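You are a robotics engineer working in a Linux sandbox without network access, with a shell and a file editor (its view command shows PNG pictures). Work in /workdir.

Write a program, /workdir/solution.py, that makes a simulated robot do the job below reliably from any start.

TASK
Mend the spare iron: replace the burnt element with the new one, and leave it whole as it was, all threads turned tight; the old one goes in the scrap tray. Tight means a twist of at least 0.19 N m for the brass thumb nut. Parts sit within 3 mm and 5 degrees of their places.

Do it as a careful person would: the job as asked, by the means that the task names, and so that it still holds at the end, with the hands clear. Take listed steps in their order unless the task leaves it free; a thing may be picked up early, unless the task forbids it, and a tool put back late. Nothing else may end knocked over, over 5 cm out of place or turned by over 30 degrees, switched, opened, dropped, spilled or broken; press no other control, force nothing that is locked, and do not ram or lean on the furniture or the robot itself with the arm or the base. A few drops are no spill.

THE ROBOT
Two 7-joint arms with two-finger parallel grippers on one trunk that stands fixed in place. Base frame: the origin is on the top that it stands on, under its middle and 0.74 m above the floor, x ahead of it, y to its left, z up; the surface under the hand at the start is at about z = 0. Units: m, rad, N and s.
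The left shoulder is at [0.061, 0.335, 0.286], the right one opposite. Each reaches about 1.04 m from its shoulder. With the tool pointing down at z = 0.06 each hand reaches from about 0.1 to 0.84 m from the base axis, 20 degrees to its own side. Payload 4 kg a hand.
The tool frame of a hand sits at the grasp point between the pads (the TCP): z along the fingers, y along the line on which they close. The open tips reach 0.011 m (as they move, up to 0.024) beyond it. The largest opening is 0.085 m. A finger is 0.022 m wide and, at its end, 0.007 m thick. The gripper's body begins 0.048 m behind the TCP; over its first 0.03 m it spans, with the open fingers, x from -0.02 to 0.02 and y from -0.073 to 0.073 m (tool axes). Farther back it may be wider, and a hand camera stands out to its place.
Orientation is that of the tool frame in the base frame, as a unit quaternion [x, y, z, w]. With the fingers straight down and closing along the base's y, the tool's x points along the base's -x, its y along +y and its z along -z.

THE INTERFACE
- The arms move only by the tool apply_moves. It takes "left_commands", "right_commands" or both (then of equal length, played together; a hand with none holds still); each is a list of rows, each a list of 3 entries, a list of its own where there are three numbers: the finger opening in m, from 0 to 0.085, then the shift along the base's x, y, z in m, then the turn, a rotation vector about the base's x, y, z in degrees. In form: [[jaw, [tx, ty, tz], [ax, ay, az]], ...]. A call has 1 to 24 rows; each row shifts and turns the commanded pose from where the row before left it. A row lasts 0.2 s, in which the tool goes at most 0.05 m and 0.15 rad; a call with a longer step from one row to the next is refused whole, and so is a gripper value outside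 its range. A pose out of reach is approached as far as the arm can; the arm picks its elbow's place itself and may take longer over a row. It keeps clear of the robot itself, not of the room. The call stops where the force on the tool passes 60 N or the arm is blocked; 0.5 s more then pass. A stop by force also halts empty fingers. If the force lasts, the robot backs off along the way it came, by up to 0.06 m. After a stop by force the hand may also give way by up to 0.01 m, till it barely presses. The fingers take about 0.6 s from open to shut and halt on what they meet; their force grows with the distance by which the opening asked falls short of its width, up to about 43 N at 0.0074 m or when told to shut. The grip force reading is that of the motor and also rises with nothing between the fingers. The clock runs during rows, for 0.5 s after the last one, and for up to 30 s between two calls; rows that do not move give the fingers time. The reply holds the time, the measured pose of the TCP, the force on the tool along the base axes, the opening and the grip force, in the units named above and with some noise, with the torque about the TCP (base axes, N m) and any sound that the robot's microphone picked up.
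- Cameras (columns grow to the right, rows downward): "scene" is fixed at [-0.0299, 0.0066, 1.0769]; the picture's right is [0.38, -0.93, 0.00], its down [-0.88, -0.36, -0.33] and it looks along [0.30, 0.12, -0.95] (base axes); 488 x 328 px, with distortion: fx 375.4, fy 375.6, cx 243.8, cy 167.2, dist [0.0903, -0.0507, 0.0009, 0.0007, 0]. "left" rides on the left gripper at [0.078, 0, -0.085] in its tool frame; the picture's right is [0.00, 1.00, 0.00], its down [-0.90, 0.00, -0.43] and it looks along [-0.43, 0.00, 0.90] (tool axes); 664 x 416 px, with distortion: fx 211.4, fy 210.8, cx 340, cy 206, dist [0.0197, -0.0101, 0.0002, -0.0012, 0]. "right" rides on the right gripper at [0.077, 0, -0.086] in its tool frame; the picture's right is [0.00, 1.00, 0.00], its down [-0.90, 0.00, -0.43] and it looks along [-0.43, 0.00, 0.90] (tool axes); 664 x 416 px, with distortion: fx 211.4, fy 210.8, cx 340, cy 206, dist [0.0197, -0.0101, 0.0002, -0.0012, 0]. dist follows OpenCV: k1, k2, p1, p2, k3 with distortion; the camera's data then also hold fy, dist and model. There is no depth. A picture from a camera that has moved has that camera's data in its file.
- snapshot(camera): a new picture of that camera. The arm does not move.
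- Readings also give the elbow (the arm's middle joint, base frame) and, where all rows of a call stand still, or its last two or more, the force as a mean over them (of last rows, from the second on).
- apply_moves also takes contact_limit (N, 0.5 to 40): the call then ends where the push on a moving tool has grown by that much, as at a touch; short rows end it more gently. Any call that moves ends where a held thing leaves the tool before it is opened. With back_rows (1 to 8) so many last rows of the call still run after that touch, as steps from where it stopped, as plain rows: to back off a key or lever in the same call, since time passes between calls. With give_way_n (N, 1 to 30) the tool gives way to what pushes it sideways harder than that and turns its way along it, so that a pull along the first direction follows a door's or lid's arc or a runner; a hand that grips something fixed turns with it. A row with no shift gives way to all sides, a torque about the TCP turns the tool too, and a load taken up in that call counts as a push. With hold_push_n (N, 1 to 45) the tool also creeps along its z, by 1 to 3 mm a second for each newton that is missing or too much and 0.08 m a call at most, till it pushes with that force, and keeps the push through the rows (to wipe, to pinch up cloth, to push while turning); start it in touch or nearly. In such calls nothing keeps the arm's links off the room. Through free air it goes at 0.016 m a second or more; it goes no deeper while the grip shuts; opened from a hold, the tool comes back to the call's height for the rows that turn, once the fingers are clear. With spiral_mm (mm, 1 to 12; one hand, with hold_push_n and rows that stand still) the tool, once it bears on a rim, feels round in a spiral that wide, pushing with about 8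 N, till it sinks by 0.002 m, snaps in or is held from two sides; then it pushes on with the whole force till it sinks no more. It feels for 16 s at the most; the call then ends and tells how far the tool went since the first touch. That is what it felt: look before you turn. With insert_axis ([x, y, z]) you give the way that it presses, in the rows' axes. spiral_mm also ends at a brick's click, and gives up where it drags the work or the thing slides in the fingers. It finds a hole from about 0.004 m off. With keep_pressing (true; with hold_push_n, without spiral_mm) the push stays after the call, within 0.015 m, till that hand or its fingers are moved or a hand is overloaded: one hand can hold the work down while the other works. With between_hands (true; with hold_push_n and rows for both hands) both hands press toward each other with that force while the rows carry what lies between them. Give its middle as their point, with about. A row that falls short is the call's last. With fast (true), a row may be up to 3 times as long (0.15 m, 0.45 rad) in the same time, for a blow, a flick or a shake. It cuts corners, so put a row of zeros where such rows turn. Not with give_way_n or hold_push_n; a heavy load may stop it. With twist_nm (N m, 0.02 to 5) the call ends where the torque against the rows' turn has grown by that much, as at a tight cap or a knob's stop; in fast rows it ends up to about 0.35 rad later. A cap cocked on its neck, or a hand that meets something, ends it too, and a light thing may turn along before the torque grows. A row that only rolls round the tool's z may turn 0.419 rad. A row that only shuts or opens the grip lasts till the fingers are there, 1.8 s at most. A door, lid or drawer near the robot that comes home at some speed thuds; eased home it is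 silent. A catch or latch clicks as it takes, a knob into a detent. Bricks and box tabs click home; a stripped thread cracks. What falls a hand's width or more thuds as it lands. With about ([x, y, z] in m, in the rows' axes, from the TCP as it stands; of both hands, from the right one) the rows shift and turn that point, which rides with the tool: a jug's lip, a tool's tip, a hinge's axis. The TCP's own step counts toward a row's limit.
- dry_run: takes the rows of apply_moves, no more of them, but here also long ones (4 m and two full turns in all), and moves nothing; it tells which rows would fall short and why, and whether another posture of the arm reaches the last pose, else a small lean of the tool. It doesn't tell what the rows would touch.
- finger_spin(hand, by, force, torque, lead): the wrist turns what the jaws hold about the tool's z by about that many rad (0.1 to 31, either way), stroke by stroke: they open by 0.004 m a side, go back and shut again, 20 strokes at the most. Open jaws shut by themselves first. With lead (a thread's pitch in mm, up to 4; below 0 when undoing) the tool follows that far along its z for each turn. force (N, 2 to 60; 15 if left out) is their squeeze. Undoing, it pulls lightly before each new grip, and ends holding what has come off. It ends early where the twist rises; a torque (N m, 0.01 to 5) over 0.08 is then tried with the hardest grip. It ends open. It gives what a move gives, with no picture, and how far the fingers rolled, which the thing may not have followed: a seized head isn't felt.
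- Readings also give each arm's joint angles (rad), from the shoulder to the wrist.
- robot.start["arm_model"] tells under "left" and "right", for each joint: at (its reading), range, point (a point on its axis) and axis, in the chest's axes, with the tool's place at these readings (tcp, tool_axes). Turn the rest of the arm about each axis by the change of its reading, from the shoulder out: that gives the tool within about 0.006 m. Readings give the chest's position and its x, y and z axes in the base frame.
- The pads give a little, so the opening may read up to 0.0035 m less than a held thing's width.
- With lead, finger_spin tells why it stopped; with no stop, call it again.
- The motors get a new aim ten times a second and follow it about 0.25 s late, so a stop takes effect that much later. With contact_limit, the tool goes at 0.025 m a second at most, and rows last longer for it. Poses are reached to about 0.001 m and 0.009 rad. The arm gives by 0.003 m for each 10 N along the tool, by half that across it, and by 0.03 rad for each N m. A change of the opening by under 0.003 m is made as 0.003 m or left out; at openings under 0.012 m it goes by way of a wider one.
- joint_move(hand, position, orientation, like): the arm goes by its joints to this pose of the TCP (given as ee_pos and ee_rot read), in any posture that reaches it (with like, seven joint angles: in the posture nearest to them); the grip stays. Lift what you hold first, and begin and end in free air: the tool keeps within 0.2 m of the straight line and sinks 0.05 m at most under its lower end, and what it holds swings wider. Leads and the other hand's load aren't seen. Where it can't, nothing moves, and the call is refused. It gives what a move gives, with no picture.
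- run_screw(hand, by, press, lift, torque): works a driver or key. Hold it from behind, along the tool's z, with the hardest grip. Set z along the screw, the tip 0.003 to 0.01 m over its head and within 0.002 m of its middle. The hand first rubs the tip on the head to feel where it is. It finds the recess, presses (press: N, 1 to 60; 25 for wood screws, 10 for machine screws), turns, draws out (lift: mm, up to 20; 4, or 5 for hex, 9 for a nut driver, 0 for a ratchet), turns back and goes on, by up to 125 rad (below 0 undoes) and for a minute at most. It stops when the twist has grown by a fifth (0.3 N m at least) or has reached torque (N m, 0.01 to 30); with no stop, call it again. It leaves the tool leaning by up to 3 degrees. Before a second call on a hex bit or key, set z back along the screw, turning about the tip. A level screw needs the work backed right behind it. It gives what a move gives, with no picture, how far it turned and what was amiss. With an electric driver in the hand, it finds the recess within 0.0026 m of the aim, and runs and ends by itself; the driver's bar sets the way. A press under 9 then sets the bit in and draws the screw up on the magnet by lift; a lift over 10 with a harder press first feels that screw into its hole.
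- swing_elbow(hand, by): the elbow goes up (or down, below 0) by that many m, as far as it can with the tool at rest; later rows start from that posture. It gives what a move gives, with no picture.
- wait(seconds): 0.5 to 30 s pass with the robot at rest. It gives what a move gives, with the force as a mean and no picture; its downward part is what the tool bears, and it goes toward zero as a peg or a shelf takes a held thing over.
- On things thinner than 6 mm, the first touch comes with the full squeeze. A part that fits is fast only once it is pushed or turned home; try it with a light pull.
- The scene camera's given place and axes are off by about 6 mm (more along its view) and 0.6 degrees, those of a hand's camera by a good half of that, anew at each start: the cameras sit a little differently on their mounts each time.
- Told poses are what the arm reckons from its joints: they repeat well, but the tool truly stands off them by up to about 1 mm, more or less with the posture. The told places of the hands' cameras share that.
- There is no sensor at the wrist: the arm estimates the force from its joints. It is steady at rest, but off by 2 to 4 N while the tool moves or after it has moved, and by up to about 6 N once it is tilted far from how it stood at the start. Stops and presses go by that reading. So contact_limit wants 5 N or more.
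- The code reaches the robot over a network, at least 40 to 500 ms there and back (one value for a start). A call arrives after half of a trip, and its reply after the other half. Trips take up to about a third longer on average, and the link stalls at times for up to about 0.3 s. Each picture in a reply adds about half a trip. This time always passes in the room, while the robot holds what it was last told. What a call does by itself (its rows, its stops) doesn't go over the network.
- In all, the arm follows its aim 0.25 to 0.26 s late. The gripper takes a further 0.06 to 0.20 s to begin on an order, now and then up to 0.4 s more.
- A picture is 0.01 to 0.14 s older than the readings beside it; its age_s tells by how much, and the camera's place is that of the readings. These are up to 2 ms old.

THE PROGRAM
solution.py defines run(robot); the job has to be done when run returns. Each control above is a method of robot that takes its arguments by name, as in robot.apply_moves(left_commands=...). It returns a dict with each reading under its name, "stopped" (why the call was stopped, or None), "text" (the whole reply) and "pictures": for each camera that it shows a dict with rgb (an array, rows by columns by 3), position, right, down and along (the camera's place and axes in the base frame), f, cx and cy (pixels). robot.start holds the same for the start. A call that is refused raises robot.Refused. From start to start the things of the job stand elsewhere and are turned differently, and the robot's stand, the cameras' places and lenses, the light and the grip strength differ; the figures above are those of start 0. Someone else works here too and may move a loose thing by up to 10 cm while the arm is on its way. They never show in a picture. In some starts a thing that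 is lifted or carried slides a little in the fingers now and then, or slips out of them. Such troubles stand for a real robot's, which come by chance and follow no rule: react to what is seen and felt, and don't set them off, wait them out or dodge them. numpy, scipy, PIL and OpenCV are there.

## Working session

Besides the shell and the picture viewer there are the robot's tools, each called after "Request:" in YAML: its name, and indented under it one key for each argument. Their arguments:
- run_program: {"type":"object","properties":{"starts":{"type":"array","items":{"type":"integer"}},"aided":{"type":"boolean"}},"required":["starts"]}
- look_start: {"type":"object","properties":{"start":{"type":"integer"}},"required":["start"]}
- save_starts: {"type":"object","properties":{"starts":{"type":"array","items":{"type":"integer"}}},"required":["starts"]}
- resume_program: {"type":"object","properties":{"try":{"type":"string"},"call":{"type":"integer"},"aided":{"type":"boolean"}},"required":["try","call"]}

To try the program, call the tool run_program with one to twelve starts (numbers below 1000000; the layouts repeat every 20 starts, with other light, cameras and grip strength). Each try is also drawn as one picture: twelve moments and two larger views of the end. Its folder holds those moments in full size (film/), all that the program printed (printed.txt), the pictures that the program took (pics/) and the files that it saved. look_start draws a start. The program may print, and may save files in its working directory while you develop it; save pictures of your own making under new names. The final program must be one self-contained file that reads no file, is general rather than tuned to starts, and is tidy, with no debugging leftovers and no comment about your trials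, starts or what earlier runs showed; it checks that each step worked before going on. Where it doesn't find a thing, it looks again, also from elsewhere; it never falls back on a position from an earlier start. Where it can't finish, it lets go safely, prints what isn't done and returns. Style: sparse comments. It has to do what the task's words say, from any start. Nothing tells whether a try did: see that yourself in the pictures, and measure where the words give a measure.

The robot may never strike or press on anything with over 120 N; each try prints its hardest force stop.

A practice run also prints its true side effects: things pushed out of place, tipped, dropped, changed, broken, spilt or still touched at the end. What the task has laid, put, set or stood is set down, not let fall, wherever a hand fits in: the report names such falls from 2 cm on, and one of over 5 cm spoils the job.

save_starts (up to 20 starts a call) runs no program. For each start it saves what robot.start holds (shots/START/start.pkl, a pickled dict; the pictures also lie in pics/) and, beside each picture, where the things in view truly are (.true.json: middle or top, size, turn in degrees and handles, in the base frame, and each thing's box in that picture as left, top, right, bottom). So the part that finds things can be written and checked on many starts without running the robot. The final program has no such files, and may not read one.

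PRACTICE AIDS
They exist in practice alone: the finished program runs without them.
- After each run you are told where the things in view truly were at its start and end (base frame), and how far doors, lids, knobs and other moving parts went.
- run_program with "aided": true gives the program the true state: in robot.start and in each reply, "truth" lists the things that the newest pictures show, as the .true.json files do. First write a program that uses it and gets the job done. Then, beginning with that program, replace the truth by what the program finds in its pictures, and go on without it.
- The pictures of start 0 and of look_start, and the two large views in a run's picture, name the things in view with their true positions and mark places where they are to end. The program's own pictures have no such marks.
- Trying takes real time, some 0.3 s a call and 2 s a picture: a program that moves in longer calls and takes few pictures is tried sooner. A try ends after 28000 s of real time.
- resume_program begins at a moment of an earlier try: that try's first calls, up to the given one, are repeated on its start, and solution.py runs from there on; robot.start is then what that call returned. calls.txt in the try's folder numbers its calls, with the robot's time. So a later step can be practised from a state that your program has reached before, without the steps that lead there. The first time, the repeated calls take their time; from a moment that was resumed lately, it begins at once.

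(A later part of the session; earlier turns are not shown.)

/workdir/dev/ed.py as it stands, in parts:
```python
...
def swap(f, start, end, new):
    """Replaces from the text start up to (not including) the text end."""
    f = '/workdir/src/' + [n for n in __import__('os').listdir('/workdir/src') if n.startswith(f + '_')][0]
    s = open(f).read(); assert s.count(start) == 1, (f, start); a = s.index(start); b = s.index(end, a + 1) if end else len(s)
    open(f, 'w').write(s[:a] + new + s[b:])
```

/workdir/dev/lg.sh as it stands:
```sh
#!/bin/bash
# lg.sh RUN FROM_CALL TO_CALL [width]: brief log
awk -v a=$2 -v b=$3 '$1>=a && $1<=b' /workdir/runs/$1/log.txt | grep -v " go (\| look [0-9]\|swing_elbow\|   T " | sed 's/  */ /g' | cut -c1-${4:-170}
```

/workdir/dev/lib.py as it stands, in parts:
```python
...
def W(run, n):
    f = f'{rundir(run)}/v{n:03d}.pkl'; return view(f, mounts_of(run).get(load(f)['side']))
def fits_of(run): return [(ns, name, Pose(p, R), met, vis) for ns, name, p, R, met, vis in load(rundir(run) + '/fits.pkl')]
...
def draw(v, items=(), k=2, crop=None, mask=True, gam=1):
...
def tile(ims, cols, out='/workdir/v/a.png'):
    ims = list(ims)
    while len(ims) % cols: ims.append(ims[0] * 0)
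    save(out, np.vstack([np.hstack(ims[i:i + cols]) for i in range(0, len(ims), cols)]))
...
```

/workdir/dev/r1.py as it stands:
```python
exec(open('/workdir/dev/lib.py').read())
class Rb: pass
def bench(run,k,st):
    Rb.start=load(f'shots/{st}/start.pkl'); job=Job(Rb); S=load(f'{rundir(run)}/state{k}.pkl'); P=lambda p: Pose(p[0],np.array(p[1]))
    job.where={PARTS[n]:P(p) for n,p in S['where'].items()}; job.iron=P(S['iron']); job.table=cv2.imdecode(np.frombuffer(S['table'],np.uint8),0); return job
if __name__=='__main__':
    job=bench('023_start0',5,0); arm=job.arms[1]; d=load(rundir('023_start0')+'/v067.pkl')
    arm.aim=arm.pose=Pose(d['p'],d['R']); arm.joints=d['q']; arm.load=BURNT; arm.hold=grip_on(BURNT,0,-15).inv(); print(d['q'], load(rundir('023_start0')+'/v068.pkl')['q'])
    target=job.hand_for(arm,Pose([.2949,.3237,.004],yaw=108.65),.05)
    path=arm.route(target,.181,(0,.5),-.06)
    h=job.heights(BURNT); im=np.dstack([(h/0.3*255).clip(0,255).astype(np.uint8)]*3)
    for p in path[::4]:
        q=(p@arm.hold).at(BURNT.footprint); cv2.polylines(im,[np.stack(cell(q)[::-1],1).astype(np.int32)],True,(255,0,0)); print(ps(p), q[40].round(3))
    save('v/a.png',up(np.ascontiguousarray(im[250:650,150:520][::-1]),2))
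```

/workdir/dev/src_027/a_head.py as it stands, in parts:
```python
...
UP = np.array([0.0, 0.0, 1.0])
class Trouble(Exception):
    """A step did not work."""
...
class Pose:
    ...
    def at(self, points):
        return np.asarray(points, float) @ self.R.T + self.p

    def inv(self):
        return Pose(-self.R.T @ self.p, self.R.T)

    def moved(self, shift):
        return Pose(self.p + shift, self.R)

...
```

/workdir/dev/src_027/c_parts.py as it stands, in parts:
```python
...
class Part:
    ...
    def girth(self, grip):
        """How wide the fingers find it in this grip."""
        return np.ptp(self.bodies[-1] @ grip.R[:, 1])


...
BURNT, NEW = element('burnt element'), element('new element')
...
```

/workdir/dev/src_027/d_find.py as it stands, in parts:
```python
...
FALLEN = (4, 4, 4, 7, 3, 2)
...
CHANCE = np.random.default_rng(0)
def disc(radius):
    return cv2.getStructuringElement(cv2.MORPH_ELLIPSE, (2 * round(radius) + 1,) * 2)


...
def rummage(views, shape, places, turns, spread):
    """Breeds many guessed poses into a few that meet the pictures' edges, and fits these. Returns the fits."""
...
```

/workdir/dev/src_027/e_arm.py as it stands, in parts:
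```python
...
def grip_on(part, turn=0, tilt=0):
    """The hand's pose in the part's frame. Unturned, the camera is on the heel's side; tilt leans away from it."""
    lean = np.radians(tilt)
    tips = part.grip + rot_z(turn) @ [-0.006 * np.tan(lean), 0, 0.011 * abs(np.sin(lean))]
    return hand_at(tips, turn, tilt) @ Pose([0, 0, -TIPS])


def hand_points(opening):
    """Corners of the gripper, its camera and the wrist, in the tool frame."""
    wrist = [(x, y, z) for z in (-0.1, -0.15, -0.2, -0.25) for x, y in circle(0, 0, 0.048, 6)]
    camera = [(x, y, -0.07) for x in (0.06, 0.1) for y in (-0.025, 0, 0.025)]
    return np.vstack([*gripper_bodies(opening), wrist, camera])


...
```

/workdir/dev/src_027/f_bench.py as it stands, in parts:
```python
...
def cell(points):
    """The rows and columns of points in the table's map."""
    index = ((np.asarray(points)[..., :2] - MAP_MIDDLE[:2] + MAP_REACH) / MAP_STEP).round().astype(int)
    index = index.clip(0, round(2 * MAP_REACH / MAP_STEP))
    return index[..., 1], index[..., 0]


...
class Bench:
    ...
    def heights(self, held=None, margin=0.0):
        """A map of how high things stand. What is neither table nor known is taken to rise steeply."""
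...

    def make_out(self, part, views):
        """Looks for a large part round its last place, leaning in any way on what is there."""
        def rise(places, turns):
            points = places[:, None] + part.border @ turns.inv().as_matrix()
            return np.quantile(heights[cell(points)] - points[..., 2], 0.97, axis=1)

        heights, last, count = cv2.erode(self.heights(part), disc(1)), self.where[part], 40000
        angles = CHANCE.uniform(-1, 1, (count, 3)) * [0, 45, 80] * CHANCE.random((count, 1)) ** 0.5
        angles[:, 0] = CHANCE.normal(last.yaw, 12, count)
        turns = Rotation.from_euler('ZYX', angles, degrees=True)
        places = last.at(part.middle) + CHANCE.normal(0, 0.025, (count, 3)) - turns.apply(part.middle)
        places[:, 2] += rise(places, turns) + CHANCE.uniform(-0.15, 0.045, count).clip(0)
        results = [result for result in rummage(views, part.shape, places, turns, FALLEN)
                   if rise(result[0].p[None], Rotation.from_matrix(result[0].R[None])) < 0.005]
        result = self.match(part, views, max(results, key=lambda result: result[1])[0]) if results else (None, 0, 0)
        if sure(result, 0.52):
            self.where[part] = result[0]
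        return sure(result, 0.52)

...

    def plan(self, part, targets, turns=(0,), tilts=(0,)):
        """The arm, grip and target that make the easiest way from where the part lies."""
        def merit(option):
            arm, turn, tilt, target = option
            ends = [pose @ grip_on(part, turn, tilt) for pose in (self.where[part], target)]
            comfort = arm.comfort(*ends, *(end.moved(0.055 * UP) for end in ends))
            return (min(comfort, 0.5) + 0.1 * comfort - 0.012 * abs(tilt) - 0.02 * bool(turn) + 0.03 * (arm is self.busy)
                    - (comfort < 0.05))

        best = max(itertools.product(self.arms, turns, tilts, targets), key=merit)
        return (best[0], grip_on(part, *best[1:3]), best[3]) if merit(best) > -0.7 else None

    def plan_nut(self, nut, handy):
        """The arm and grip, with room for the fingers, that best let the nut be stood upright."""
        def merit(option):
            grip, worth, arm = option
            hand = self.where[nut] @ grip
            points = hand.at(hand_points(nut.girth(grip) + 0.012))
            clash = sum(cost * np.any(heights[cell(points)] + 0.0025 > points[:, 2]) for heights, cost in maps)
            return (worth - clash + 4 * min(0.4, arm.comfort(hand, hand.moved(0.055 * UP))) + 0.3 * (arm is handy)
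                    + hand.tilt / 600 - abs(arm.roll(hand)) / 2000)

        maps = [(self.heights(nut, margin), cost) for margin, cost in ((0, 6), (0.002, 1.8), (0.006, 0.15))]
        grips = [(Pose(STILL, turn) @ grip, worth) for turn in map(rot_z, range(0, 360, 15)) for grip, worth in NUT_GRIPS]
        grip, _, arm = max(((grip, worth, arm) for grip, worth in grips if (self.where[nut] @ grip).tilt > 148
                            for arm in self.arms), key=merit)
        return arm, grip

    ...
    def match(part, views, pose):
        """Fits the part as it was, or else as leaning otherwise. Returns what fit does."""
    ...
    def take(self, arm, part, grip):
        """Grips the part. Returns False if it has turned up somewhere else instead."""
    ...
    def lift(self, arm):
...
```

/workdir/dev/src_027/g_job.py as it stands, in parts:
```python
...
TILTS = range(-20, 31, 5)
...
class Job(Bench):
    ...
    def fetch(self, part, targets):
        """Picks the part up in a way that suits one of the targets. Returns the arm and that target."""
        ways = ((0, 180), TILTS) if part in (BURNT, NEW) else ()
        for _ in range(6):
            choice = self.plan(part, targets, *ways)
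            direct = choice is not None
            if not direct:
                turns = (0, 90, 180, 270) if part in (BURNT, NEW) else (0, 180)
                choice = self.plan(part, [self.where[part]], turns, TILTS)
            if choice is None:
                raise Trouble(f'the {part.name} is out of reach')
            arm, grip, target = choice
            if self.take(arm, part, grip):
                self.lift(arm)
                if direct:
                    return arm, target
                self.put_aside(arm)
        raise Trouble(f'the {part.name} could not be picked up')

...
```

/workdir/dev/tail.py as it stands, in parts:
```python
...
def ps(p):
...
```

```bash
cd /workdir && grep -n "=====\|TROUBLE" runs/027_start23/log.txt | cut -c1-120 | tail -12; bash dev/lg.sh 027_start23 255 345 200 | grep -v "route\|feel" | head -90; grep "   T burnt" runs/027_start23/log.txt | tail -1
```

```text
1:   0    0.0  ===== 0 look over the bench
29:  18   52.3  ===== 1 take the heel nut off
81:  82  191.4  TROUBLE the heel nut slipped
138: 134  288.8  ===== 2 take the nose nut off
209: 206  423.4  ===== 3 take the cover off
243: 225  457.9  ===== 4 take the pressure plate off
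263: 239  477.4  TROUBLE the pressure plate slipped
306: 268  529.1  ===== 5 put the burnt element in the scrap tray
320: 280  550.5  TROUBLE the burnt element slipped
346: 305  599.1  TROUBLE the burnt element slipped
367: 325  641.2  TROUBLE something is in the way of the burnt element
752: 439  978.1  ===== 99 take the hands away
 255 512.5 settle [v58] pressure plate (424.5 38.3 0.7 y-87.19 t0.01) d [ 0.1 -0. 2. ] [0. 0.01 0.07] met 0.96 vis 0.68
 257 515.9 settle [v59] pressure plate (424.6 38.3 0.6 y-87.17 t0.04) d [-0. 0. -0.1] [0.01 0.04 0.02] met 0.93 vis 0.68
 258 517.5 lift left
 261 520.6 settle [v60] pressure plate (423.9 38.8 39.1 y-86.90 t0.03) d [-0.6 0.3 -1.2] [ 0.01 -0.13 0.19] met 0.86 vis 0.60
 261 520.6 put_aside left
 261 520.6 free_spot left (426.4 38.8 0.0 y-89.58 t0.00) -> (426.4 38.8 0.0 y-89.58 t0.00)
 261 520.6 set_down left (426.4 38.8 0.0 y-89.58 t0.00)
 263 521.9 settle [v61] pressure plate (426.2 39.0 40.3 y-89.40 t0.03) d [ 0.3 -0. 0.7] [0.01 0. 0.01] met 0.88 vis 0.59
 265 525.9 release left
 268 529.1 settle [v62] pressure plate (425.6 38.8 0.5 y-89.30 t0.04) d [-0. -0.8 0.5] [0. 0.04 0.28] met 0.94 vis 0.66
 268 529.1 ===== 5 put the burnt element in the scrap tray
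 271 535.2 settle [v63] scrap tray (287.0 431.4 -1.1 y107.39 t0.01) d [-1.3 0. 0.3] [0.01 0. 0.07] met 1.00 vis 0.64
 271 535.2 plan burnt element [(316.6 336.9 4.0 y107.39 t0.00) (257.4 525.9 4.0 y-72.61 t0.00)] [0 180] range(-20, 31, 5) -> [left (35.4 0.0 29.9 y-0.00 t175.00) (257.4 525.9 4.0 y-72.61 t0.00)]
 271 535.2 take left burnt element (35.4 0.0 29.9 y-0.00 t175.00)
 275 541.8 settle [v64] burnt element (280.7 172.9 21.2 y-89.59 t0.03) d [-0.2 0.3 1. ] [-0.01 -0.03 -0.01] met 0.84 vis 0.77
 277 545.4 settle [v65] burnt element (280.7 172.9 21.4 y-89.57 t0.04) d [-0. -0. 0.2] [-0.02 -0.04 0.02] met 0.89 vis 0.65
 278 547.6 lift left
 280 550.5 !! apply_moves {} stopped in row 5 (left hand): the held thing left the tool; the commanded pose is now the measured one
 280 550.5 TROUBLE the burnt element slipped
 280 550.5 free_hands 
 280 550.5 give_up_load left
 282 553.3 search burnt element
 282 553.3 look_round [0.2814 0.074 0. ] 0.2000
 290 573.1 settle [v66 v67 v68] burnt element (281.0 173.3 19.4 y-89.61 t0.65) d [ 0. -0. -0.] [ 0. -0.01 0. ] met 0.77 vis 0.83
 290 573.1 make_out burnt element [v66 v67 v68] -> True
 292 580.0 settle [v69] scrap tray (287.1 431.5 -1.4 y107.42 t0.02) d [ 0.1 -0.1 -0.3] [0.01 0.02 0.03] met 0.98 vis 0.64
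 292 580.0 plan burnt element [(316.7 337.0 4.0 y107.42 t0.00) (257.4 526.0 4.0 y-72.58 t0.00)] [0 180] range(-20, 31, 5) -> [left (35.4 0.0 29.9 y-0.00 t175.00) (257.4 526.0 4.0 y-72.58 t0.00)]
 292 580.0 take left burnt element (35.4 0.0 29.9 y-0.00 t175.00)
 296 586.7 settle [v70] burnt element (281.1 172.7 21.4 y-89.67 t0.06) d [0.6 0.1 1.6] [-0.01 -0.06 -0.05] met 0.85 vis 0.76
 298 590.3 settle [v71] burnt element (281.3 173.1 21.5 y-89.68 t0.02) d [-0.3 0.2 0.1] [-0.02 -0.01 -0.01] met 0.88 vis 0.66
 299 591.9 lift left
 302 595.3 settle [v72] burnt element (282.2 173.5 83.0 y-89.70 t0.15) d [-0.4 0.8 0.4] [-0.02 0.08 0.05] met 0.91 vis 0.48
 303 596.7 DROP burnt element (294.6 203.5 85.5 y-89.71 t0.06)
 305 599.1 TROUBLE the burnt element slipped
 305 599.1 free_hands 
 305 599.1 give_up_load left
 307 601.8 search burnt element
 307 601.8 look_round [0.2954 0.1048 0. ] 0.2000
 315 621.4 settle [v73 v74 v75] burnt element (342.5 204.6 28.1 y-81.08 t23.99) d [-0. -0. 0.1] [-0. -0.02 0. ] met 0.44 vis 0.75
 315 621.4 settle [v73 v74 v75] burnt element (342.6 212.3 16.5 y-83.30 t21.11) d [ -6.3 5.7 -11. ] [ 2.1 -4.68 -1.91] met 0.70 vis 0.74
 315 621.4 make_out burnt element [v73 v74 v75] -> True
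 317 628.8 settle [v76] scrap tray (287.0 431.8 -1.3 y107.44 t0.02) d [ 0.3 -0. 0. ] [0.01 0.02 0.02] met 1.00 vis 0.65
 317 628.8 plan burnt element [(316.7 337.3 4.0 y107.44 t0.00) (257.3 526.2 4.0 y-72.56 t0.00)] [0 180] range(-20, 31, 5) -> [left (35.4 0.0 29.9 y-0.00 t175.00) (257.3 526.2 4.0 y-72.56 t0.00)]
 317 628.8 take left burnt element (35.4 0.0 29.9 y-0.00 t175.00)
 321 635.8 settle [v77] burnt element (342.1 211.3 18.4 y-83.41 t21.09) d [ 0.9 -1.3 1.5] [ 0.02 -0.02 -0.1 ] met 0.83 vis 0.76
 322 637.4 !! apply_moves {'contact_limit': 8} stopped in row 3 (left hand): the force on the tool changed by as much as was asked; the commanded pose now lies on the row's line, as far along as the t
 324 639.8 !! apply_moves {'contact_limit': 8} stopped in row 4 (left hand): the force on the tool changed by as much as was asked; the commanded pose now lies on the row's line, as far along as the t
 325 641.2 TROUBLE something is in the way of the burnt element
 325 641.2 free_hands 
 327 643.6 search burnt element
 327 643.6 look_round [0.3526 0.1129 0. ] 0.2000
 336 665.5 make_out burnt element [v78 v79 v80] -> False
 336 665.5 settle [v78] burnt element (390.4 378.3 0.1 y-157.97 t0.01) d [-9.1 -3.5 0.1] [0. 0.01 2.03] met 0.26 vis 0.72
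 336 665.5 settle [v78] burnt element (383.4 371.2 0.1 y-160.74 t3.95) d [-0.1 0.8 0.1] [-3.71 1.36 -0.79] met 0.27 vis 0.73
 336 665.5 settle [v78] burnt element (244.1 325.3 -0.2 y16.76 t0.00) d [ 0.2 -3.7 -0.2] [-0. -0. 0.76] met 0.23 vis 0.58
 336 665.5 settle [v78] burnt element (288.1 5.9 -0.0 y104.82 t0.01) d [ 2.1 -7.8 -0. ] [-0. -0.01 0.82] met 0.27 vis 0.95
 336 665.5 settle [v78] burnt element (290.0 1.2 -2.1 y105.37 t3.76) d [-2.9 -8.6 -2.1] [-1.02 -3.62 1.4 ] met 0.25 vis 0.95
 336 665.5 settle [v78] burnt element (262.4 131.2 -0.1 y-81.57 t0.01) d [ 0.2 10.6 -0.1] [ 0. 0.01 -1.57] met 0.28 vis 0.95
 336 665.5 settle [v78] burnt element (258.1 132.2 -5.4 y-79.61 t11.82) d [-1.6 6.6 -5.4] [11.32 -3.41 0.04] met 0.36 vis 0.79
 336 665.5 settle [v78] burnt element (306.3 -24.3 0.4 y112.96 t0.00) d [-6.7 -7.2 0.4] [-0. -0. 0.96] met 0.27 vis 0.95
 336 665.5 settle [v78] burnt element (298.7 -14.9 -4.4 y110.10 t2.49) d [ 4.8 -3.6 -4.4] [-2.13 -1.28 -1.88] met 0.27 vis 0.96
 336 665.5 settle [v78] burnt element (304.8 303.0 -0.1 y119.37 t0.01) d [-0.9 -0.9 -0.1] [ 0. 0.01 -0.63] met 0.23 vis 0.75
 336 665.5 pick_out burnt element [v78 v79 v80] -> False
 338 675.2 settle [v81] burnt element (242.8 330.5 0.1 y16.06 t0.01) d [0.4 1.7 0.1] [0. 0.01 0.06] met 0.20 vis 0.74
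 338 675.2 settle [v81] burnt element (385.9 367.6 0.0 y-159.51 t0.01) d [-1.2 5. 0. ] [-0. 0. 0.49] met 0.27 vis 0.74
 338 675.2 settle [v81] burnt element (385.1 369.5 3.1 y-161.17 t1.83) d [-1.1 2.9 3.1] [-0.5 1.76 -1.17] met 0.26 vis 0.74
 338 675.2 settle [v78] burnt element (288.1 5.9 -0.0 y104.82 t0.01) d [ 2.1 -7.8 -0. ] [-0. -0.01 0.82] met 0.27 vis 0.95
 338 675.2 settle [v78] burnt element (290.0 1.2 -2.1 y105.37 t3.76) d [-2.9 -8.6 -2.1] [-1.02 -3.62 1.4 ] met 0.25 vis 0.95
 338 675.2 settle [v78] burnt element (262.4 131.2 -0.1 y-81.57 t0.01) d [ 0.2 10.6 -0.1] [ 0. 0.01 -1.57] met 0.28 vis 0.95
 338 675.2 settle [v78] burnt element (258.1 132.2 -5.4 y-79.61 t11.82) d [-1.6 6.6 -5.4] [11.32 -3.41 0.04] met 0.36 vis 0.79
 338 675.2 settle [v78] burnt element (295.1 -15.7 -0.3 y112.34 t0.00) d [-1.3 -0.5 -0.3] [-0. 0. 0.34] met 0.19 vis 0.96
 338 675.2 settle [v78] burnt element (304.8 303.0 -0.1 y119.37 t0.01) d [-0.9 -0.9 -0.1] [ 0. 0.01 -0.63] met 0.23 vis 0.75
 338 675.2 pick_out burnt element [v78 v79 v80 v81] -> False
 340 679.5 settle [v81] burnt element (242.8 330.5 0.1 y16.06 t0.01) d [0.4 1.7 0.1] [0. 0.01 0.06] met 0.20 vis 0.74
 340 679.5 settle [v82] burnt element (387.7 371.7 -0.0 y-158.88 t0.01) d [-7.1 2.8 -0. ] [-0. 0.01 1.12] met 0.27 vis 0.74
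 340 679.5 settle [v82] burnt element (386.1 372.7 3.6 y-160.28 t2.99) d [-5.9 1.3 3.6] [-1.65 2.5 -0.31] met 0.28 vis 0.74
 340 679.5 settle [v78] burnt element (288.1 5.9 -0.0 y104.82 t0.01) d [ 2.1 -7.8 -0. ] [-0. -0.01 0.82] met 0.27 vis 0.95
 340 679.5 settle [v78] burnt element (290.0 1.2 -2.1 y105.37 t3.76) d [-2.9 -8.6 -2.1] [-1.02 -3.62 1.4 ] met 0.25 vis 0.95
 340 679.5 settle [v78] burnt element (262.4 131.2 -0.1 y-81.57 t0.01) d [ 0.2 10.6 -0.1] [ 0. 0.01 -1.57] met 0.28 vis 0.95
 340 679.5 settle [v78] burnt element (258.1 132.2 -5.4 y-79.61 t11.82) d [-1.6 6.6 -5.4] [11.32 -3.41 0.04] met 0.36 vis 0.79
 340 679.5 settle [v78] burnt element (298.6 309.0 -0.1 y120.04 t0.00) d [ 5.9 -1.2 -0.1] [0. 0. 0.04] met 0.26 vis 0.75
 340 679.5 settle [v78] burnt element (298.6 301.3 1.9 y119.02 t2.23) d [-0.7 2.7 1.9] [-1.37 1.76 -1. ] met 0.25 vis 0.76
 340 679.5 settle [v78] burnt element (295.1 -15.7 -0.3 y112.34 t0.00) d [-1.3 -0.5 -0.3] [-0. 0. 0.34] met 0.19 vis 0.96
 340 679.5 pick_out burnt element [v78 v79 v80 v81 v82] -> False
 342 685.0 settle [v81] burnt element (242.8 330.5 0.1 y16.06 t0.01) d [0.4 1.7 0.1] [0. 0.01 0.06] met 0.20 vis 0.74
 342 685.0 settle [v82] burnt element (387.7 371.7 -0.0 y-158.88 t0.01) d [-7.1 2.8 -0. ] [-0. 0.01 1.12] met 0.27 vis 0.74
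 342 685.0 settle [v82] burnt element (386.1 372.7 3.6 y-160.28 t2.99) d [-5.9 1.3 3.6] [-1.65 2.5 -0.31] met 0.28 vis 0.74
 342 685.0 settle [v78] burnt element (288.1 5.9 -0.0 y104.82 t0.01) d [ 2.1 -7.8 -0. ] [-0. -0.01 0.82] met 0.27 vis 0.95
 342 685.0 settle [v78] burnt element (290.0 1.2 -2.1 y105.37 t3.76) d [-2.9 -8.6 -2.1] [-1.02 -3.62 1.4 ] met 0.25 vis 0.95
 342 685.0 settle [v78] burnt element (262.5 137.5 -0.2 y-82.95 t0.01) d [ 0.5 13.8 -0.2] [ 0.01 -0. -2.95] met 0.30 vis 0.95
 440  982.2     T burnt element [0.356, 0.113, 0.027] -84.0 21
```

```bash
cd /workdir && grep -n "=====\|TROUBLE" runs/027_start38/log.txt | cut -c1-120 | sed -n 7,14p;  grep -n "make_out\|DROP\|pick_out burnt" runs/027_start38/log.txt | cut -c1-150; cat dev/m6.py; cat dev/lib.py
```

```text
272: 230  410.2  ===== 5 put the burnt element in the scrap tray
289: 246  434.2  TROUBLE the burnt element slipped
651: 364  744.4  ===== 6 fit the new element
706: 398  781.4  ===== 7 fit the pressure plate
764: 430  813.7  ===== 8 fit the cover
818: 462  842.9  ===== 9 screw the heel nut on tight
897: 543 1007.5  ===== 10 screw the nose nut on tight
916: 560 1032.2  TROUBLE the nose nut slipped
190: 179  333.3      DROP cover (380.0 257.7 85.8 y-89.22 t0.34)
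203: 193  365.9    make_out cover [v40 v41 v42] -> True
288: 244  431.9  DROP burnt element (330.6 340.1 85.9 y-86.47 t0.10)
299: 259  460.9    make_out burnt element [v58 v59 v60] -> False
308: 259  460.9    pick_out burnt element [v58 v59 v60] -> False
318: 264  481.1    pick_out burnt element [v58 v59 v60 v61] -> False
330: 266  485.8    pick_out burnt element [v58 v59 v60 v61 v62] -> False
342: 268  491.7    pick_out burnt element [v58 v59 v60 v61 v62 v63] -> False
354: 270  497.3    pick_out burnt element [v58 v59 v60 v61 v62 v63] -> False
367: 272  505.6    pick_out burnt element [v58 v59 v60 v61 v62 v63] -> False
380: 275  516.2    pick_out burnt element [v58 v59 v60 v61 v62 v63] -> False
393: 277  522.8    pick_out burnt element [v58 v59 v60 v61 v62 v63] -> False
400: 285  543.1    make_out burnt element [v68 v69 v70] -> False
410: 285  543.1    pick_out burnt element [v68 v69 v70] -> False
420: 289  560.8    pick_out burnt element [v68 v69 v70 v71] -> False
431: 291  565.5    pick_out burnt element [v68 v69 v70 v71 v72] -> False
443: 293  572.3    pick_out burnt element [v68 v69 v70 v71 v72 v73] -> False
456: 295  577.4    pick_out burnt element [v68 v69 v70 v71 v72 v73] -> False
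470: 297  586.4    pick_out burnt element [v68 v69 v70 v71 v72 v73] -> False
484: 300  596.6    pick_out burnt element [v68 v69 v70 v71 v72 v73] -> False
498: 302  602.7    pick_out burnt element [v68 v69 v70 v71 v72 v73] -> False
506: 311  623.8    make_out burnt element [v78 v79 v80] -> False
515: 311  623.8    pick_out burnt element [v78 v79 v80] -> False
525: 315  641.9    pick_out burnt element [v78 v79 v80 v81] -> False
536: 317  646.0    pick_out burnt element [v78 v79 v80 v81 v82] -> False
548: 319  652.3    pick_out burnt element [v78 v79 v80 v81 v82 v83] -> False
561: 321  657.6    pick_out burnt element [v78 v79 v80 v81 v82 v83] -> False
574: 323  666.1    pick_out burnt element [v78 v79 v80 v81 v82 v83] -> False
588: 327  676.6    pick_out burnt element [v78 v79 v80 v81 v82 v83] -> False
601: 329  682.5    pick_out burnt element [v78 v79 v80 v81 v82 v83] -> False
611: 338  703.7    make_out burnt element [v88 v89 v90] -> True
915: 558 1030.1    DROP nose nut (230.7 -54.0 77.8 y179.80 t0.22)
"""replays make_out: m6.py RUNGLOB [repeats]"""
exec(open('/workdir/dev/r1.py').read().split("if __name__")[0])
import re,time
from multiprocessing import Pool
cases=[]
for f in sorted(glob.glob(f'runs/{sys.argv[1]}*/log.txt')):
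    run=f.split('/')[1]; yaw=None; seen=set()
    for l in open(f):
        if m:=re.search(r'===== (\d+)',l): k=int(m[1]); yaw=None
        if m:=re.search(r'DROP .* y(\S+) t',l): yaw=float(m[1])
        if m:=re.search(r'look_round \[(.*?)\] 0.2',l): pt=np.array(m[1].split(),float)
        if m:=re.search(r'make_out (.*) \[(.*)\] -> (\w+)',l): cases.append((run,k,m[1],[int(x[1:]) for x in m[2].split()],pt,yaw,m[3]))
def one(c):
    run,k,name,ns,pt,yaw,was=c; job=bench(run,k,int(run.split('start')[1])); part=PARTS[name]
    job.where[part]=Pose(pt+[0,0,.08],yaw=job.where[part].yaw if yaw is None else yaw)@Pose(-part.middle); last=job.where[part]
    vs=[W(run,n) for n in ns]; T=[t for v in vs for t in v.truth if name in t['name'] and 'tilt' in t]; out=[]; t0=time.time()
    for r in range(int(sys.argv[2]) if len(sys.argv)>2 else 1):
        job.where[part]=last; ok=job.make_out(part,vs); p=job.where[part]
        out.append('%.2f y%.0f t%.0f'%(job.match(part,vs,p)[1],p.yaw,p.tilt) if ok else 'NO')
    return '%s %s v%d was %s | truth %s | %s %.0fs'%(run[4:],name[:5],ns[0],was,(T[0]['yaw'],T[0]['tilt']) if T else '',' ; '.join(out),time.time()-t0)
if len(sys.argv)>3: cases=[c for c in cases if re.search(sys.argv[3],'%s v%d'%(c[0],c[3][0]))]
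with Pool(2) as p:
    for r in p.imap(one,cases): print(r,flush=True)
import sys, glob, pickle, os
sys.path.insert(0, '/workdir/dev')
from tools import save, up, grid, load
for _f in sorted(glob.glob('/workdir/src/[a-g]_*.py')): exec(compile(open(_f).read(), _f, 'exec'))
np.set_printoptions(suppress=True, linewidth=200, precision=3)
def view(f, mount=None):
    d = load(f); pic = dict(d['pic'])
    if pic['rgb'].ndim < 3: pic['rgb'] = cv2.imdecode(pic['rgb'], 1)
    if mount is None: mount = d.get('mount', np.zeros(6))
    v = View(pic, Pose(d['p'], d['R']), d['w'], mount); v.truth = d.get('truth'); v.name = f; v.side = d.get('side'); v.mount = mount; return v
def rundir(run): return glob.glob(f'/workdir/runs/{run}*')[0]
def mounts_of(run):
    fs = sorted(glob.glob(rundir(run) + '/state*.pkl'))
    return dict(zip(('left', 'right'), np.array(load(fs[-1])['mounts']))) if fs else {}
def W(run, n):
    f = f'{rundir(run)}/v{n:03d}.pkl'; return view(f, mounts_of(run).get(load(f)['side']))
def fits_of(run): return [(ns, name, Pose(p, R), met, vis) for ns, name, p, R, met, vis in load(rundir(run) + '/fits.pkl')]
def ps(p): return '(%.1f %.1f %.1f y%.2f t%.2f)' % (*p.p * 1000, p.yaw, p.tilt)
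def draw(v, items=(), k=2, crop=None, mask=True, gam=1):
    im = up(v.rgb, k)
    if gam != 1: im = (255 * (im / 255.) ** gam).astype(np.uint8)
    if mask:
        cs, _ = cv2.findContours(up(v.mask, k), cv2.RETR_LIST, cv2.CHAIN_APPROX_SIMPLE); cv2.drawContours(im, cs, -1, (0, 255, 255), 1)
    for shape, pose in items:
        t = trace(v, shape, pose, 2); m = misses(v, shape, pose, t)
        for p, mm, w in zip(v.project(shape.seen_from(v, pose, t[0])[0]), m, t[3]):
            cv2.circle(im, tuple(int(round(c * 16)) for c in (p + .5) * k - .5), 14, (0, 255, 0) if abs(mm) < .7 and w > .3 else (255, 0, 0), -1, cv2.LINE_AA, 4)
    if crop: im = im[crop[1] * k:crop[3] * k, crop[0] * k:crop[2] * k]
    im = np.ascontiguousarray(im); cv2.putText(im, v.name[-28:], (4, 14), 0, 0.5, (255, 255, 0), 1)
    return im
def tile(ims, cols, out='/workdir/v/a.png'):
    ims = list(ims)
    while len(ims) % cols: ims.append(ims[0] * 0)
    save(out, np.vstack([np.hstack(ims[i:i + cols]) for i in range(0, len(ims), cols)]))
def rect(v, pose, x0, x1, y0, y1, z, res=0.2, ticks=True, gam=0.8, side=False):
    a = np.arange(x0, x1, res) + res / 2; b = np.arange(y1, y0, -res) - res / 2
    X, Y = np.meshgrid(a, b)
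    P = np.stack([X, np.full_like(X, z), Y] if side else [X, Y, np.full_like(X, z)], -1) * MM
    im = v.sample(v.rgb, v.project(pose.at(P)), cv2.INTER_CUBIC); im = (255 * (im / 255.) ** gam).astype(np.uint8)
    return grid(im, (x1 - x0) * MM, (y1 - y0) * MM, res * MM, (x0 + x1) / 2 * MM, (y0 + y1) / 2 * MM, 1, -1) if ticks else im
MOUNTS = pickle.load(open('/workdir/dev/mounts.pkl', 'rb'))
def V(run, name, key=None):
    f = glob.glob(f'/workdir/runs/{run}*/{name}.pkl')[0]
    return view(f, MOUNTS[key][0])
def tpose(v, name, back, z):
    t = [t for t in v.truth if name in t['name'] and 'foot_top_z' in t][0]
    return Pose([*t['centre'][:2], z], yaw=t['yaw']) @ Pose([-back * MM, 0, 0])
SH={p.name:p.shape for p in (MAT,TRAY,BURNT,NEW,PLATE,COVER,*NUTS)}; SH['cover held']=COVER.held; SH['sole']=SOLE
def show(run,n,k=2,crop=None,**kw):
    f=[x for x in fits_of(run) if n in x[0]]
    return draw(W(run,n),[(SH[f[-1][1]],f[-1][2])] if f else [],k=k,crop=crop,**kw)
PARTS={p.name:p for p in (MAT,TRAY,BURNT,NEW,PLATE,COVER,*NUTS)}
def table_of(run,k=99):
    S=load(f'{rundir(run)}/state{k}.pkl'); t=cv2.imdecode(np.frombuffer(S['table'],np.uint8),0); im=np.dstack([t*200]*3).astype(np.uint8)
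    for n,(p,R) in S['where'].items():
        cv2.polylines(im,[np.stack(cell(PARTS[n].at(Pose(p,np.array(R)))[0][:len(PARTS[n].footprint)])[::-1],1).astype(np.int32)],True,(255,0,0))
    for b in ([0,0],[.061,.335],[.061,-.335]): cv2.circle(im,[int(c) for c in cell(b)[::-1]],30,(0,128,255))
    return np.ascontiguousarray(im[:,150:520][::-1])
```

```bash
cd /workdir && cat > dev/t1.py <<'EOF'
exec(open('/workdir/dev/lib.py').read())
tile([draw(W('027_start23',n),k=1,mask=False) for n in (77,78,79)]+[draw(W('027_start38',n),k=1,mask=False) for n in (58,59,60)],3)
print([t for t in W('027_start38',58).truth if 'burnt' in t['name']])
EOF
python dev/t1.py; sed -n 606,625p runs/027_start38/log.txt | sed 's/  */ /g' | cut -c1-200; sed -n 355,368p runs/027_start23/log.txt | sed 's/  */ /g' | cut -c1-200
```

```text
[{'name': 'burnt element', 'centre': [0.333, 0.241, 0.037], 'size': [0.222, 0.095, 0.024], 'yaw': -87.0, 'tilt': 2, 'foot_top_z': [0.021, 0.054]}]
 335 697.5 look 89 right (336.9 240.5 200.0 y-115.83 t179.89) w 0.0851 F [0.4 0.9 0.8]
 337 703.7 !! swing_elbow {'hand': 'right', 'by': 0.027621519232725267} 
 338 703.7 look 90 right (337.0 239.9 199.9 y-0.92 t179.89) w 0.0851 F [1.1 0.2 1.1]
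 338 703.7 settle [v88 v89 v90] burnt element (328.3 339.2 29.7 y-86.02 t1.71) d [-0.6 0.1 -0.8] [-0.03 0.09 -0.32] met 0.63 vis 0.82
 338 703.7 settle [v88 v89 v90] burnt element (328.2 339.6 29.4 y-87.23 t2.24) d [-1. 0. -1.2] [-1.01 3.7 -1.53] met 0.87 vis 0.83
 338 703.7 make_out burnt element [v88 v89 v90] -> True
 342 719.5 look 91 left (341.2 468.7 200.1 y-179.89 t179.89) w 0.0851 F [-1.3 0.1 -0.7]
 342 719.5 settle [v91] scrap tray (264.6 429.7 -0.8 y100.21 t0.00) d [-0.2 0.4 0.1] [ 0. -0. 0.04] met 0.90 vis 0.60
 342 719.5 plan burnt element [(282.2 332.2 4.0 y100.21 t0.00) (247.1 527.1 4.0 y-79.79 t0.00)] [0 180] range(-20, 31, 5) -> [left (35.4 0.0 29.9 y-0.00 t175.00) (247.1 527.1 4.0 y-79.79 t0.00)]
 342 719.5 take left burnt element (35.4 0.0 29.9 y-0.00 t175.00)
 345 725.4 go (329.8 305.5 107.8 y-87.23 t177.24) err (-0.2 1.6 0.4 a0.4) F [ 0. -2. -1.]
 346 725.4 look 92 left (329.6 307.1 108.2 y-87.16 t176.84) w 0.0464 F [ 0.2 -1.9 -0.8]
 346 725.4 settle [v92] burnt element (328.7 340.6 29.6 y-87.08 t2.26) d [-0.9 0.5 0.2] [-0.02 0.02 0.14] met 0.84 vis 0.77
 347 728.8 feel left (330.5 304.0 58.0 y-87.08 t177.26) -> 0.0000
 348 728.8 look 93 left (329.8 304.6 57.5 y-87.16 t177.41) w 0.0464 F [-0.3 -1.3 -0.8]
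 348 728.8 settle [v93] burnt element (328.9 340.7 30.4 y-87.06 t2.33) d [-0.2 0.2 0.8] [-0.06 0.07 0.02] met 0.88 vis 0.56
 349 729.6 feel left (330.8 304.1 58.8 y-87.06 t177.33) -> 0.0000
 350 729.6 look 94 left (329.9 304.4 59.0 y-87.33 t177.41) w 0.0464 F [-0.5 -1.4 -1.2]
 350 729.6 settle [v94] burnt element (329.0 340.6 30.2 y-87.09 t2.38) d [ 0.1 0.2 -0.1] [-0.04 0.04 -0.04] met 0.84 vis 0.58
 351 730.9 lift left
 315 621.4 settle [v73 v74 v75] burnt element (342.6 212.3 16.5 y-83.30 t21.11) d [ -6.3 5.7 -11. ] [ 2.1 -4.68 -1.91] met 0.70 vis 0.74
 315 621.4 make_out burnt element [v73 v74 v75] -> True
 317 628.8 look 76 left (345.3 457.2 200.2 y179.77 t179.89) w 0.0853 F [-0.6 -0.5 0.6]
 317 628.8 settle [v76] scrap tray (287.0 431.8 -1.3 y107.44 t0.02) d [ 0.3 -0. 0. ] [0.01 0.02 0.02] met 1.00 vis 0.65
 317 628.8 plan burnt element [(316.7 337.3 4.0 y107.44 t0.00) (257.3 526.2 4.0 y-72.56 t0.00)] [0 180] range(-20, 31, 5) -> [left (35.4 0.0 29.9 y-0.00 t175.00) (257.3 526.2 4.0 y-72.56 t0.00)]
 317 628.8 take left burnt element (35.4 0.0 29.9 y-0.00 t175.00)
 320 635.8 go (374.6 182.7 90.1 y-83.30 t158.65) err (0.3 -0.2 -0.4 a0.2) F [ 0. -1. -0.]
 321 635.8 look 77 left (374.9 182.5 89.7 y-83.35 t158.42) w 0.0459 F [ 0.1 -0.8 -0.4]
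 321 635.8 settle [v77] burnt element (342.1 211.3 18.4 y-83.41 t21.09) d [ 0.9 -1.3 1.5] [ 0.02 -0.02 -0.1 ] met 0.83 vis 0.76
 322 637.4 !! apply_moves {'contact_limit': 8} stopped in row 3 (left hand): the force on the tool changed by as much as was asked; the commanded pose now lies on the row's line, as far along as the t
 324 639.8 !! apply_moves {'contact_limit': 8} stopped in row 4 (left hand): the force on the tool changed by as much as was asked; the commanded pose now lies on the row's line, as far along as the t
 324 639.8 feel left (356.6 176.6 45.4 y-83.41 t158.66) -> 0.0459
 325 641.2 TROUBLE something is in the way of the burnt element
 325 641.2 free_hands 
```

View /workdir/v/a.png

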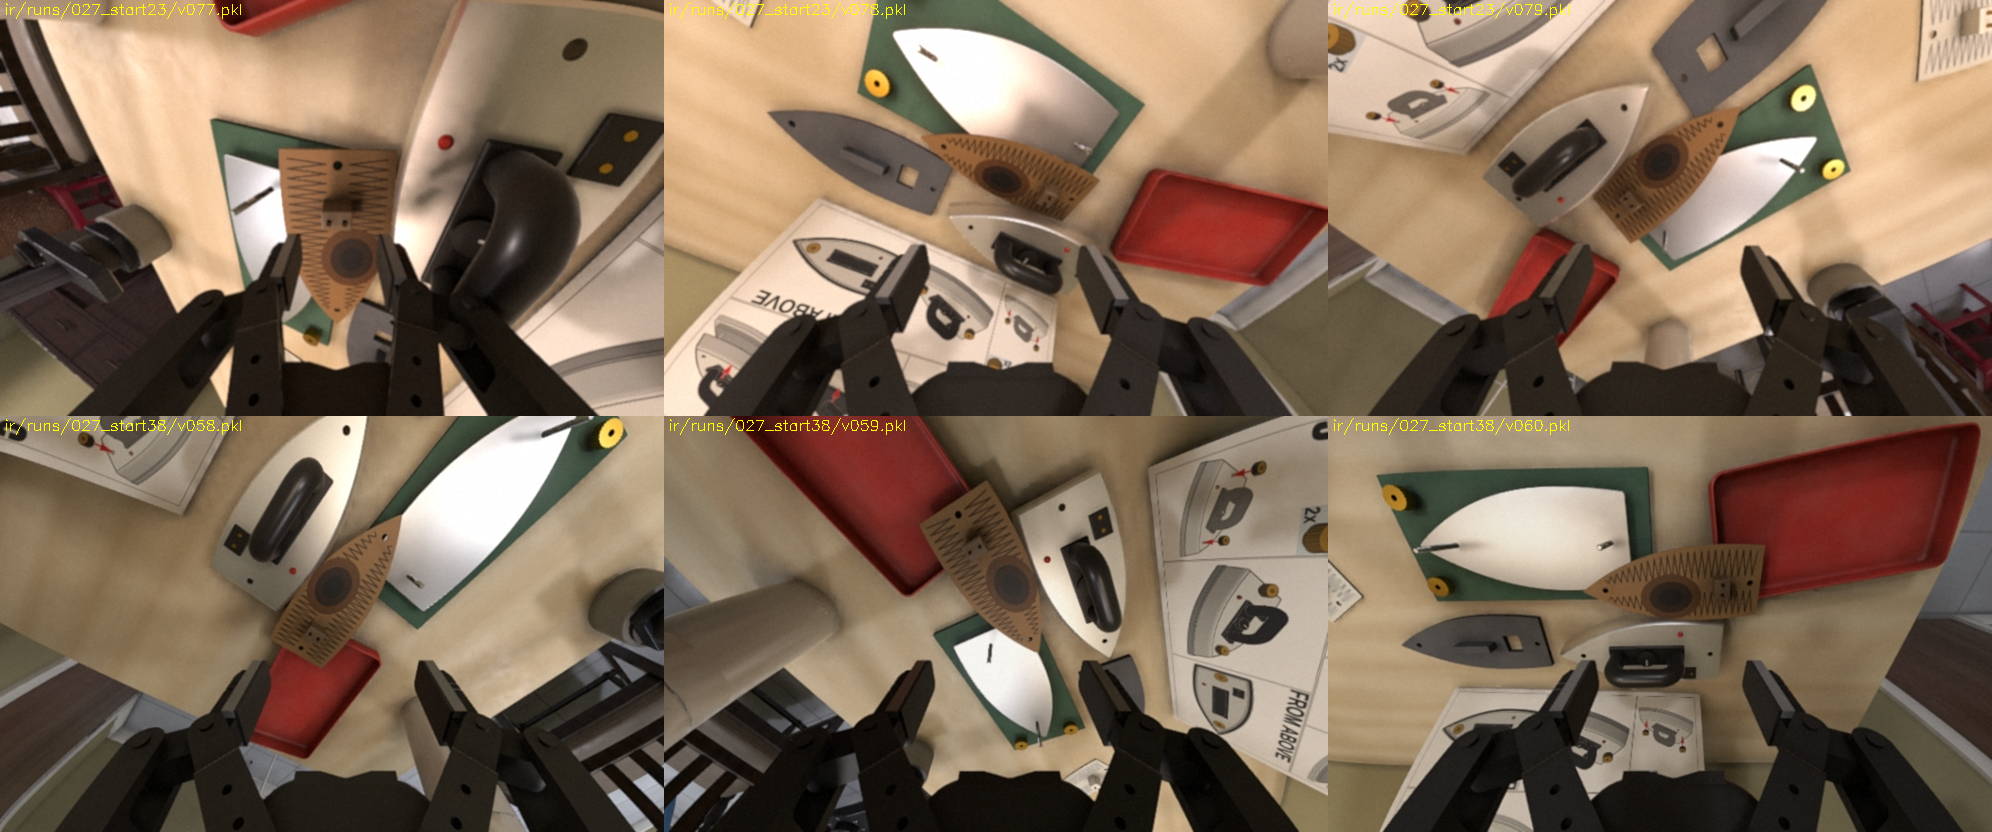

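```bash
cd /workdir && cat > dev/m7.py <<'EOF'
exec(open('/workdir/dev/r1.py').read().split("if __name__")[0])
for run,st,n,ns in (('027_start23',23,77,(78,79,80)),('027_start38',38,92,(58,59,60))):
    job=bench(run,5,st%20); pose=[f for f in fits_of(run) if n in f[0]][-1][2]; part=BURNT
    vs=[W(run,k) for k in ns]; print(ps(pose), job.match(part,vs,pose)[1:])
    for e in (1,2,3,4):
        h=cv2.erode(job.heights(part),disc(e)); pts=pose.at(part.border); d=h[cell(pts)]-pts[:,2]
        print(e,[round(np.quantile(d,q)*1e3,1) for q in (1,.97,.93,.9,.8)])
EOF
python dev/m7.py; cat dev/m6.py | grep -n "bench(" 
```

```text
(342.1 211.3 18.4 y-83.41 t21.09) (np.float32(0.68110895), 0.7985815602836879)
1 [np.float64(36.1), np.float64(22.2), np.float64(0.1), np.float64(-0.0), np.float64(-1.5)]
2 [np.float64(0.2), np.float64(0.1), np.float64(-0.1), np.float64(-0.3), np.float64(-1.5)]
3 [np.float64(0.2), np.float64(0.1), np.float64(-0.1), np.float64(-0.3), np.float64(-1.5)]
4 [np.float64(0.2), np.float64(0.1), np.float64(-0.1), np.float64(-0.3), np.float64(-1.5)]
(328.7 340.6 29.6 y-87.08 t2.26) (np.float32(0.85374254), 0.826950354609929)
1 [np.float64(11.1), np.float64(10.5), np.float64(9.7), np.float64(2.9), np.float64(-3.3)]
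2 [np.float64(10.2), np.float64(9.6), np.float64(-1.5), np.float64(-2.1), np.float64(-13.3)]
3 [np.float64(-1.9), np.float64(-2.5), np.float64(-5.2), np.float64(-12.5), np.float64(-17.0)]
4 [np.float64(-1.9), np.float64(-2.5), np.float64(-5.2), np.float64(-12.5), np.float64(-17.0)]
14:    run,k,name,ns,pt,yaw,was=c; job=bench(run,k,int(run.split('start')[1])); part=PARTS[name]
```

```bash
cd /workdir && sed -i "s/Rb.start=load(f'shots\/{st}\/start.pkl')/Rb.start=load(f'shots\/{st%20}\/start.pkl')/" dev/r1.py && cat > dev/e33.py <<'EOF'
import sys; sys.path.insert(0,'dev'); from ed import *
swap('f', "    def make_out(self, part, views):", "        result = self.match(part, views, max(results", '''    def make_out(self, part, views):
        """Looks for a large part round its last place, leaning in any way on what is there."""
        def rise(places, turns, heights):
            points = places[:, None] + part.border @ turns.inv().as_matrix()
            return np.quantile(heights[cell(points)] - points[..., 2], 0.97, axis=1)

        outer, last, count = self.heights(part), self.where[part], 40000
        inner = cv2.erode(outer, disc(4))
        angles = CHANCE.uniform(-1, 1, (count, 3)) * [0, 45, 80] * CHANCE.random((count, 1)) ** 0.5
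        angles[:, 0] = CHANCE.normal(last.yaw, 12, count)
        turns = Rotation.from_euler('ZYX', angles, degrees=True)
        places = last.at(part.middle) + CHANCE.normal(0, 0.025, (count, 3)) - turns.apply(part.middle)
        for k, heights in enumerate((inner, outer)):
            places[k::2, 2] += rise(places[k::2], turns[k::2], heights)
        places[:, 2] += CHANCE.uniform(-0.15, 0.045, count).clip(0)
        results = [result for result in rummage(views, part.shape, places, turns, FALLEN)
                   if rise(result[0].p[None], Rotation.from_matrix(result[0].R[None]), inner) < 0.005]
''')
swap('f', "    def plan(self, part, targets", "    def plan_nut(", '''    def plan(self, part, targets, turns=(0,), tilts=(0,)):
        """The arm, grip and target that make the easiest way from where the part lies, and whether that way is open."""
        def merit(arm, turn, tilt, target):
            grip = grip_on(part, turn, tilt)
            ends = [pose @ grip for pose in (self.where[part], target)]
            comfort = arm.comfort(*ends, *(end.moved(0.055 * UP) for end in ends))
            points = ends[0].at(hand_points(part.girth(grip) + 0.022))
            room = min(0, np.min(points[:, 2] + 0.005 - heights[cell(points)]))
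            ease = min(comfort, 0.5) + 0.1 * comfort - 0.012 * abs(tilt) - 0.02 * bool(turn) + 0.03 * (arm is self.busy)
            return comfort > 0.05, room, ease

        heights = self.heights(part, 0.008)
        best = max(itertools.product(self.arms, turns, tilts, targets), key=lambda option: merit(*option))
        return best[0], grip_on(part, *best[1:3]), best[3], merit(*best)[:2] == (True, 0)

''')
swap('g', "            choice = self.plan(part, targets, *ways)", "            if self.take(arm, part, grip):\n                self.lift(arm)\n                if direct", '''            arm, grip, target, direct = self.plan(part, targets, *ways)
            if not direct:
                turns = (0, 90, 180, 270) if part in (BURNT, NEW) else (0, 180)
                arm, grip, _, _ = self.plan(part, [self.where[part]], turns, TILTS)
                if arm.comfort(self.where[part] @ grip) < 0.05:
                    raise Trouble(f'the {part.name} is out of reach')
''')
EOF
python dev/e33.py && timeout 570 python dev/m6.py "02[67]" 1
```

```text
start10 cover v61 was True | truth (-90.0, 0) | 0.83 y-90 t0 3s
start10 cover v67 was True | truth (-88.0, 0) | 0.90 y-88 t0 3s
start10 press v79 was True | truth (-90.0, 0) | 0.83 y-89 t0 4s
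start10 press v119 was True | truth (-90.0, 0) | 0.99 y-89 t0 4s
start11 new e v58 was True | truth (-108.0, 0) | 0.92 y-108 t0 3s
start11 new e v63 was True | truth (-117.0, 0) | 0.92 y-117 t0 3s
start11 new e v69 was True | truth (-117.0, 0) | 0.91 y-117 t0 3s
start11 new e v75 was True | truth (-91.0, 7) | 0.94 y-91 t7 3s
start13 cover v61 was True | truth (-76.0, 0) | 0.90 y-76 t0 3s
start15 cover v40 was False | truth (-89.0, 126) | NO 4s
start15 cover v50 was False | truth (-89.0, 126) | NO 4s
start15 cover v60 was False | truth (-89.0, 126) | NO 4s
start19 burnt v53 was True | truth (-29.0, 42) | 0.65 y-33 t42 4s
start2 burnt v52 was True | truth (-77.0, 3) | 0.74 y-77 t2 3s
start2 new e v65 was True | truth (-130.0, 2) | 0.77 y-129 t2 3s
start2 press v83 was True | truth (-99.0, 19) | 0.89 y-100 t18 3s
start5 press v167 was True | truth (-89.0, 0) | 0.95 y-89 t0 3s
start5 burnt v179 was True | truth (176.0, 17) | NO 3s
start7 cover v78 was True | truth (-90.0, 0) | 0.90 y-90 t0 3s
start7 press v115 was True | truth (-90.0, 0) | 0.99 y-90 t0 3s
start8 burnt v51 was True | truth (-90.0, 0) | 0.76 y-90 t0 3s
start8 burnt v58 was False | truth (-78.0, 32) | 0.64 y-78 t32 3s
start8 burnt v68 was False | truth (-78.0, 32) | 0.61 y-78 t32 3s
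start9 cover v54 was True | truth (-83.0, 5) | 0.88 y-83 t4 4s
start9 cover v61 was True | truth (-90.0, 0) | 0.90 y-90 t0 4s
start9 press v73 was True | truth (-87.0, 11) | 0.93 y-89 t11 4s
start9 new e v89 was True | truth (-45.0, 0) | 0.92 y-45 t0 3s
start20 burnt v52 was True | truth (159.0, 34) | 0.75 y157 t35 3s
start20 new e v65 was True | truth (62.0, 10) | 0.91 y61 t10 3s
start20 press v83 was True | truth (-91.0, 11) | 0.92 y-90 t10 4s
start21 press v55 was True | truth (-78.0, 13) | 0.92 y-77 t12 3s
start21 press v61 was False | truth (-82.0, 6) | 0.94 y-82 t6 3s
start23 press v55 was True | truth (-87.0, 0) | 0.83 y-87 t0 3s
start23 burnt v66 was True | truth (-90.0, 0) | 0.78 y-90 t0 3s
start23 burnt v73 was True | truth (-84.0, 21) | 0.70 y-83 t21 3s
start23 burnt v78 was False | truth (-84.0, 21) | 0.68 y-84 t20 3s
start23 burnt v88 was False | truth (-84.0, 21) | 0.86 y-84 t21 3s
start23 burnt v98 was False | truth (-84.0, 21) | 0.85 y-84 t21 3s
start23 burnt v108 was False | truth (-84.0, 21) | 0.84 y-84 t21 3s
start24 press v45 was True | truth (-90.0, 0) | 0.84 y-90 t0 4s
start24 press v52 was True | truth (-85.0, 14) | 0.93 y-85 t13 4s
start24 burnt v64 was True | truth (137.0, 3) | 0.80 y137 t3 3s
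start26 cover v79 was True | truth (-80.0, 19) | 0.80 y-80 t19 4s
start28 burnt v51 was True | truth (-101.0, 25) | 0.90 y-98 t25 3s
start28 new e v64 was True | truth (-43.0, 0) | 0.88 y-43 t0 3s
start28 new e v70 was True | truth (-49.0, 0) | 0.89 y-49 t0 3s
start32 cover v41 was True | truth (-88.0, 5) | 0.82 y-88 t5 4s
start32 cover v45 was True | truth (-89.0, 0) | 0.81 y-89 t0 3s
start34 cover v79 was True | truth (-81.0, 12) | 0.89 y-81 t12 4s
start34 cover v85 was True | truth (-98.0, 0) | 0.86 y-98 t0 3s
start36 press v64 was True | truth (-85.0, 13) | 0.93 y-84 t12 3s
start37 cover v40 was True | truth (-92.0, 14) | 0.87 y-92 t14 3s
start37 cover v88 was True | truth (-97.0, 14) | 0.90 y-96 t14 3s
start37 cover v94 was False | truth (-98.0, 126) | NO 4s
start37 cover v98 was False | truth (-98.0, 126) | NO 3s
start37 cover v110 was False | truth (-98.0, 126) | NO 4s
start37 cover v122 was True | truth (-98.0, 126) | NO 3s
start37 cover v126 was False | truth (-98.0, 126) | NO 4s
start37 cover v138 was False | truth (-98.0, 126) | NO 3s
start37 cover v150 was False | truth (-98.0, 126) | NO 4s
start38 cover v40 was True | truth (-92.0, 5) | 0.87 y-92 t5 3s
start38 burnt v58 was False | truth (-87.0, 2) | 0.85 y-87 t2 3s
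start38 burnt v68 was False | truth (-87.0, 2) | 0.86 y-87 t2 3s
start38 burnt v78 was False | truth (-87.0, 2) | 0.85 y-87 t2 3s
start38 burnt v88 was True | truth (-87.0, 2) | 0.87 y-87 t2 3s
```

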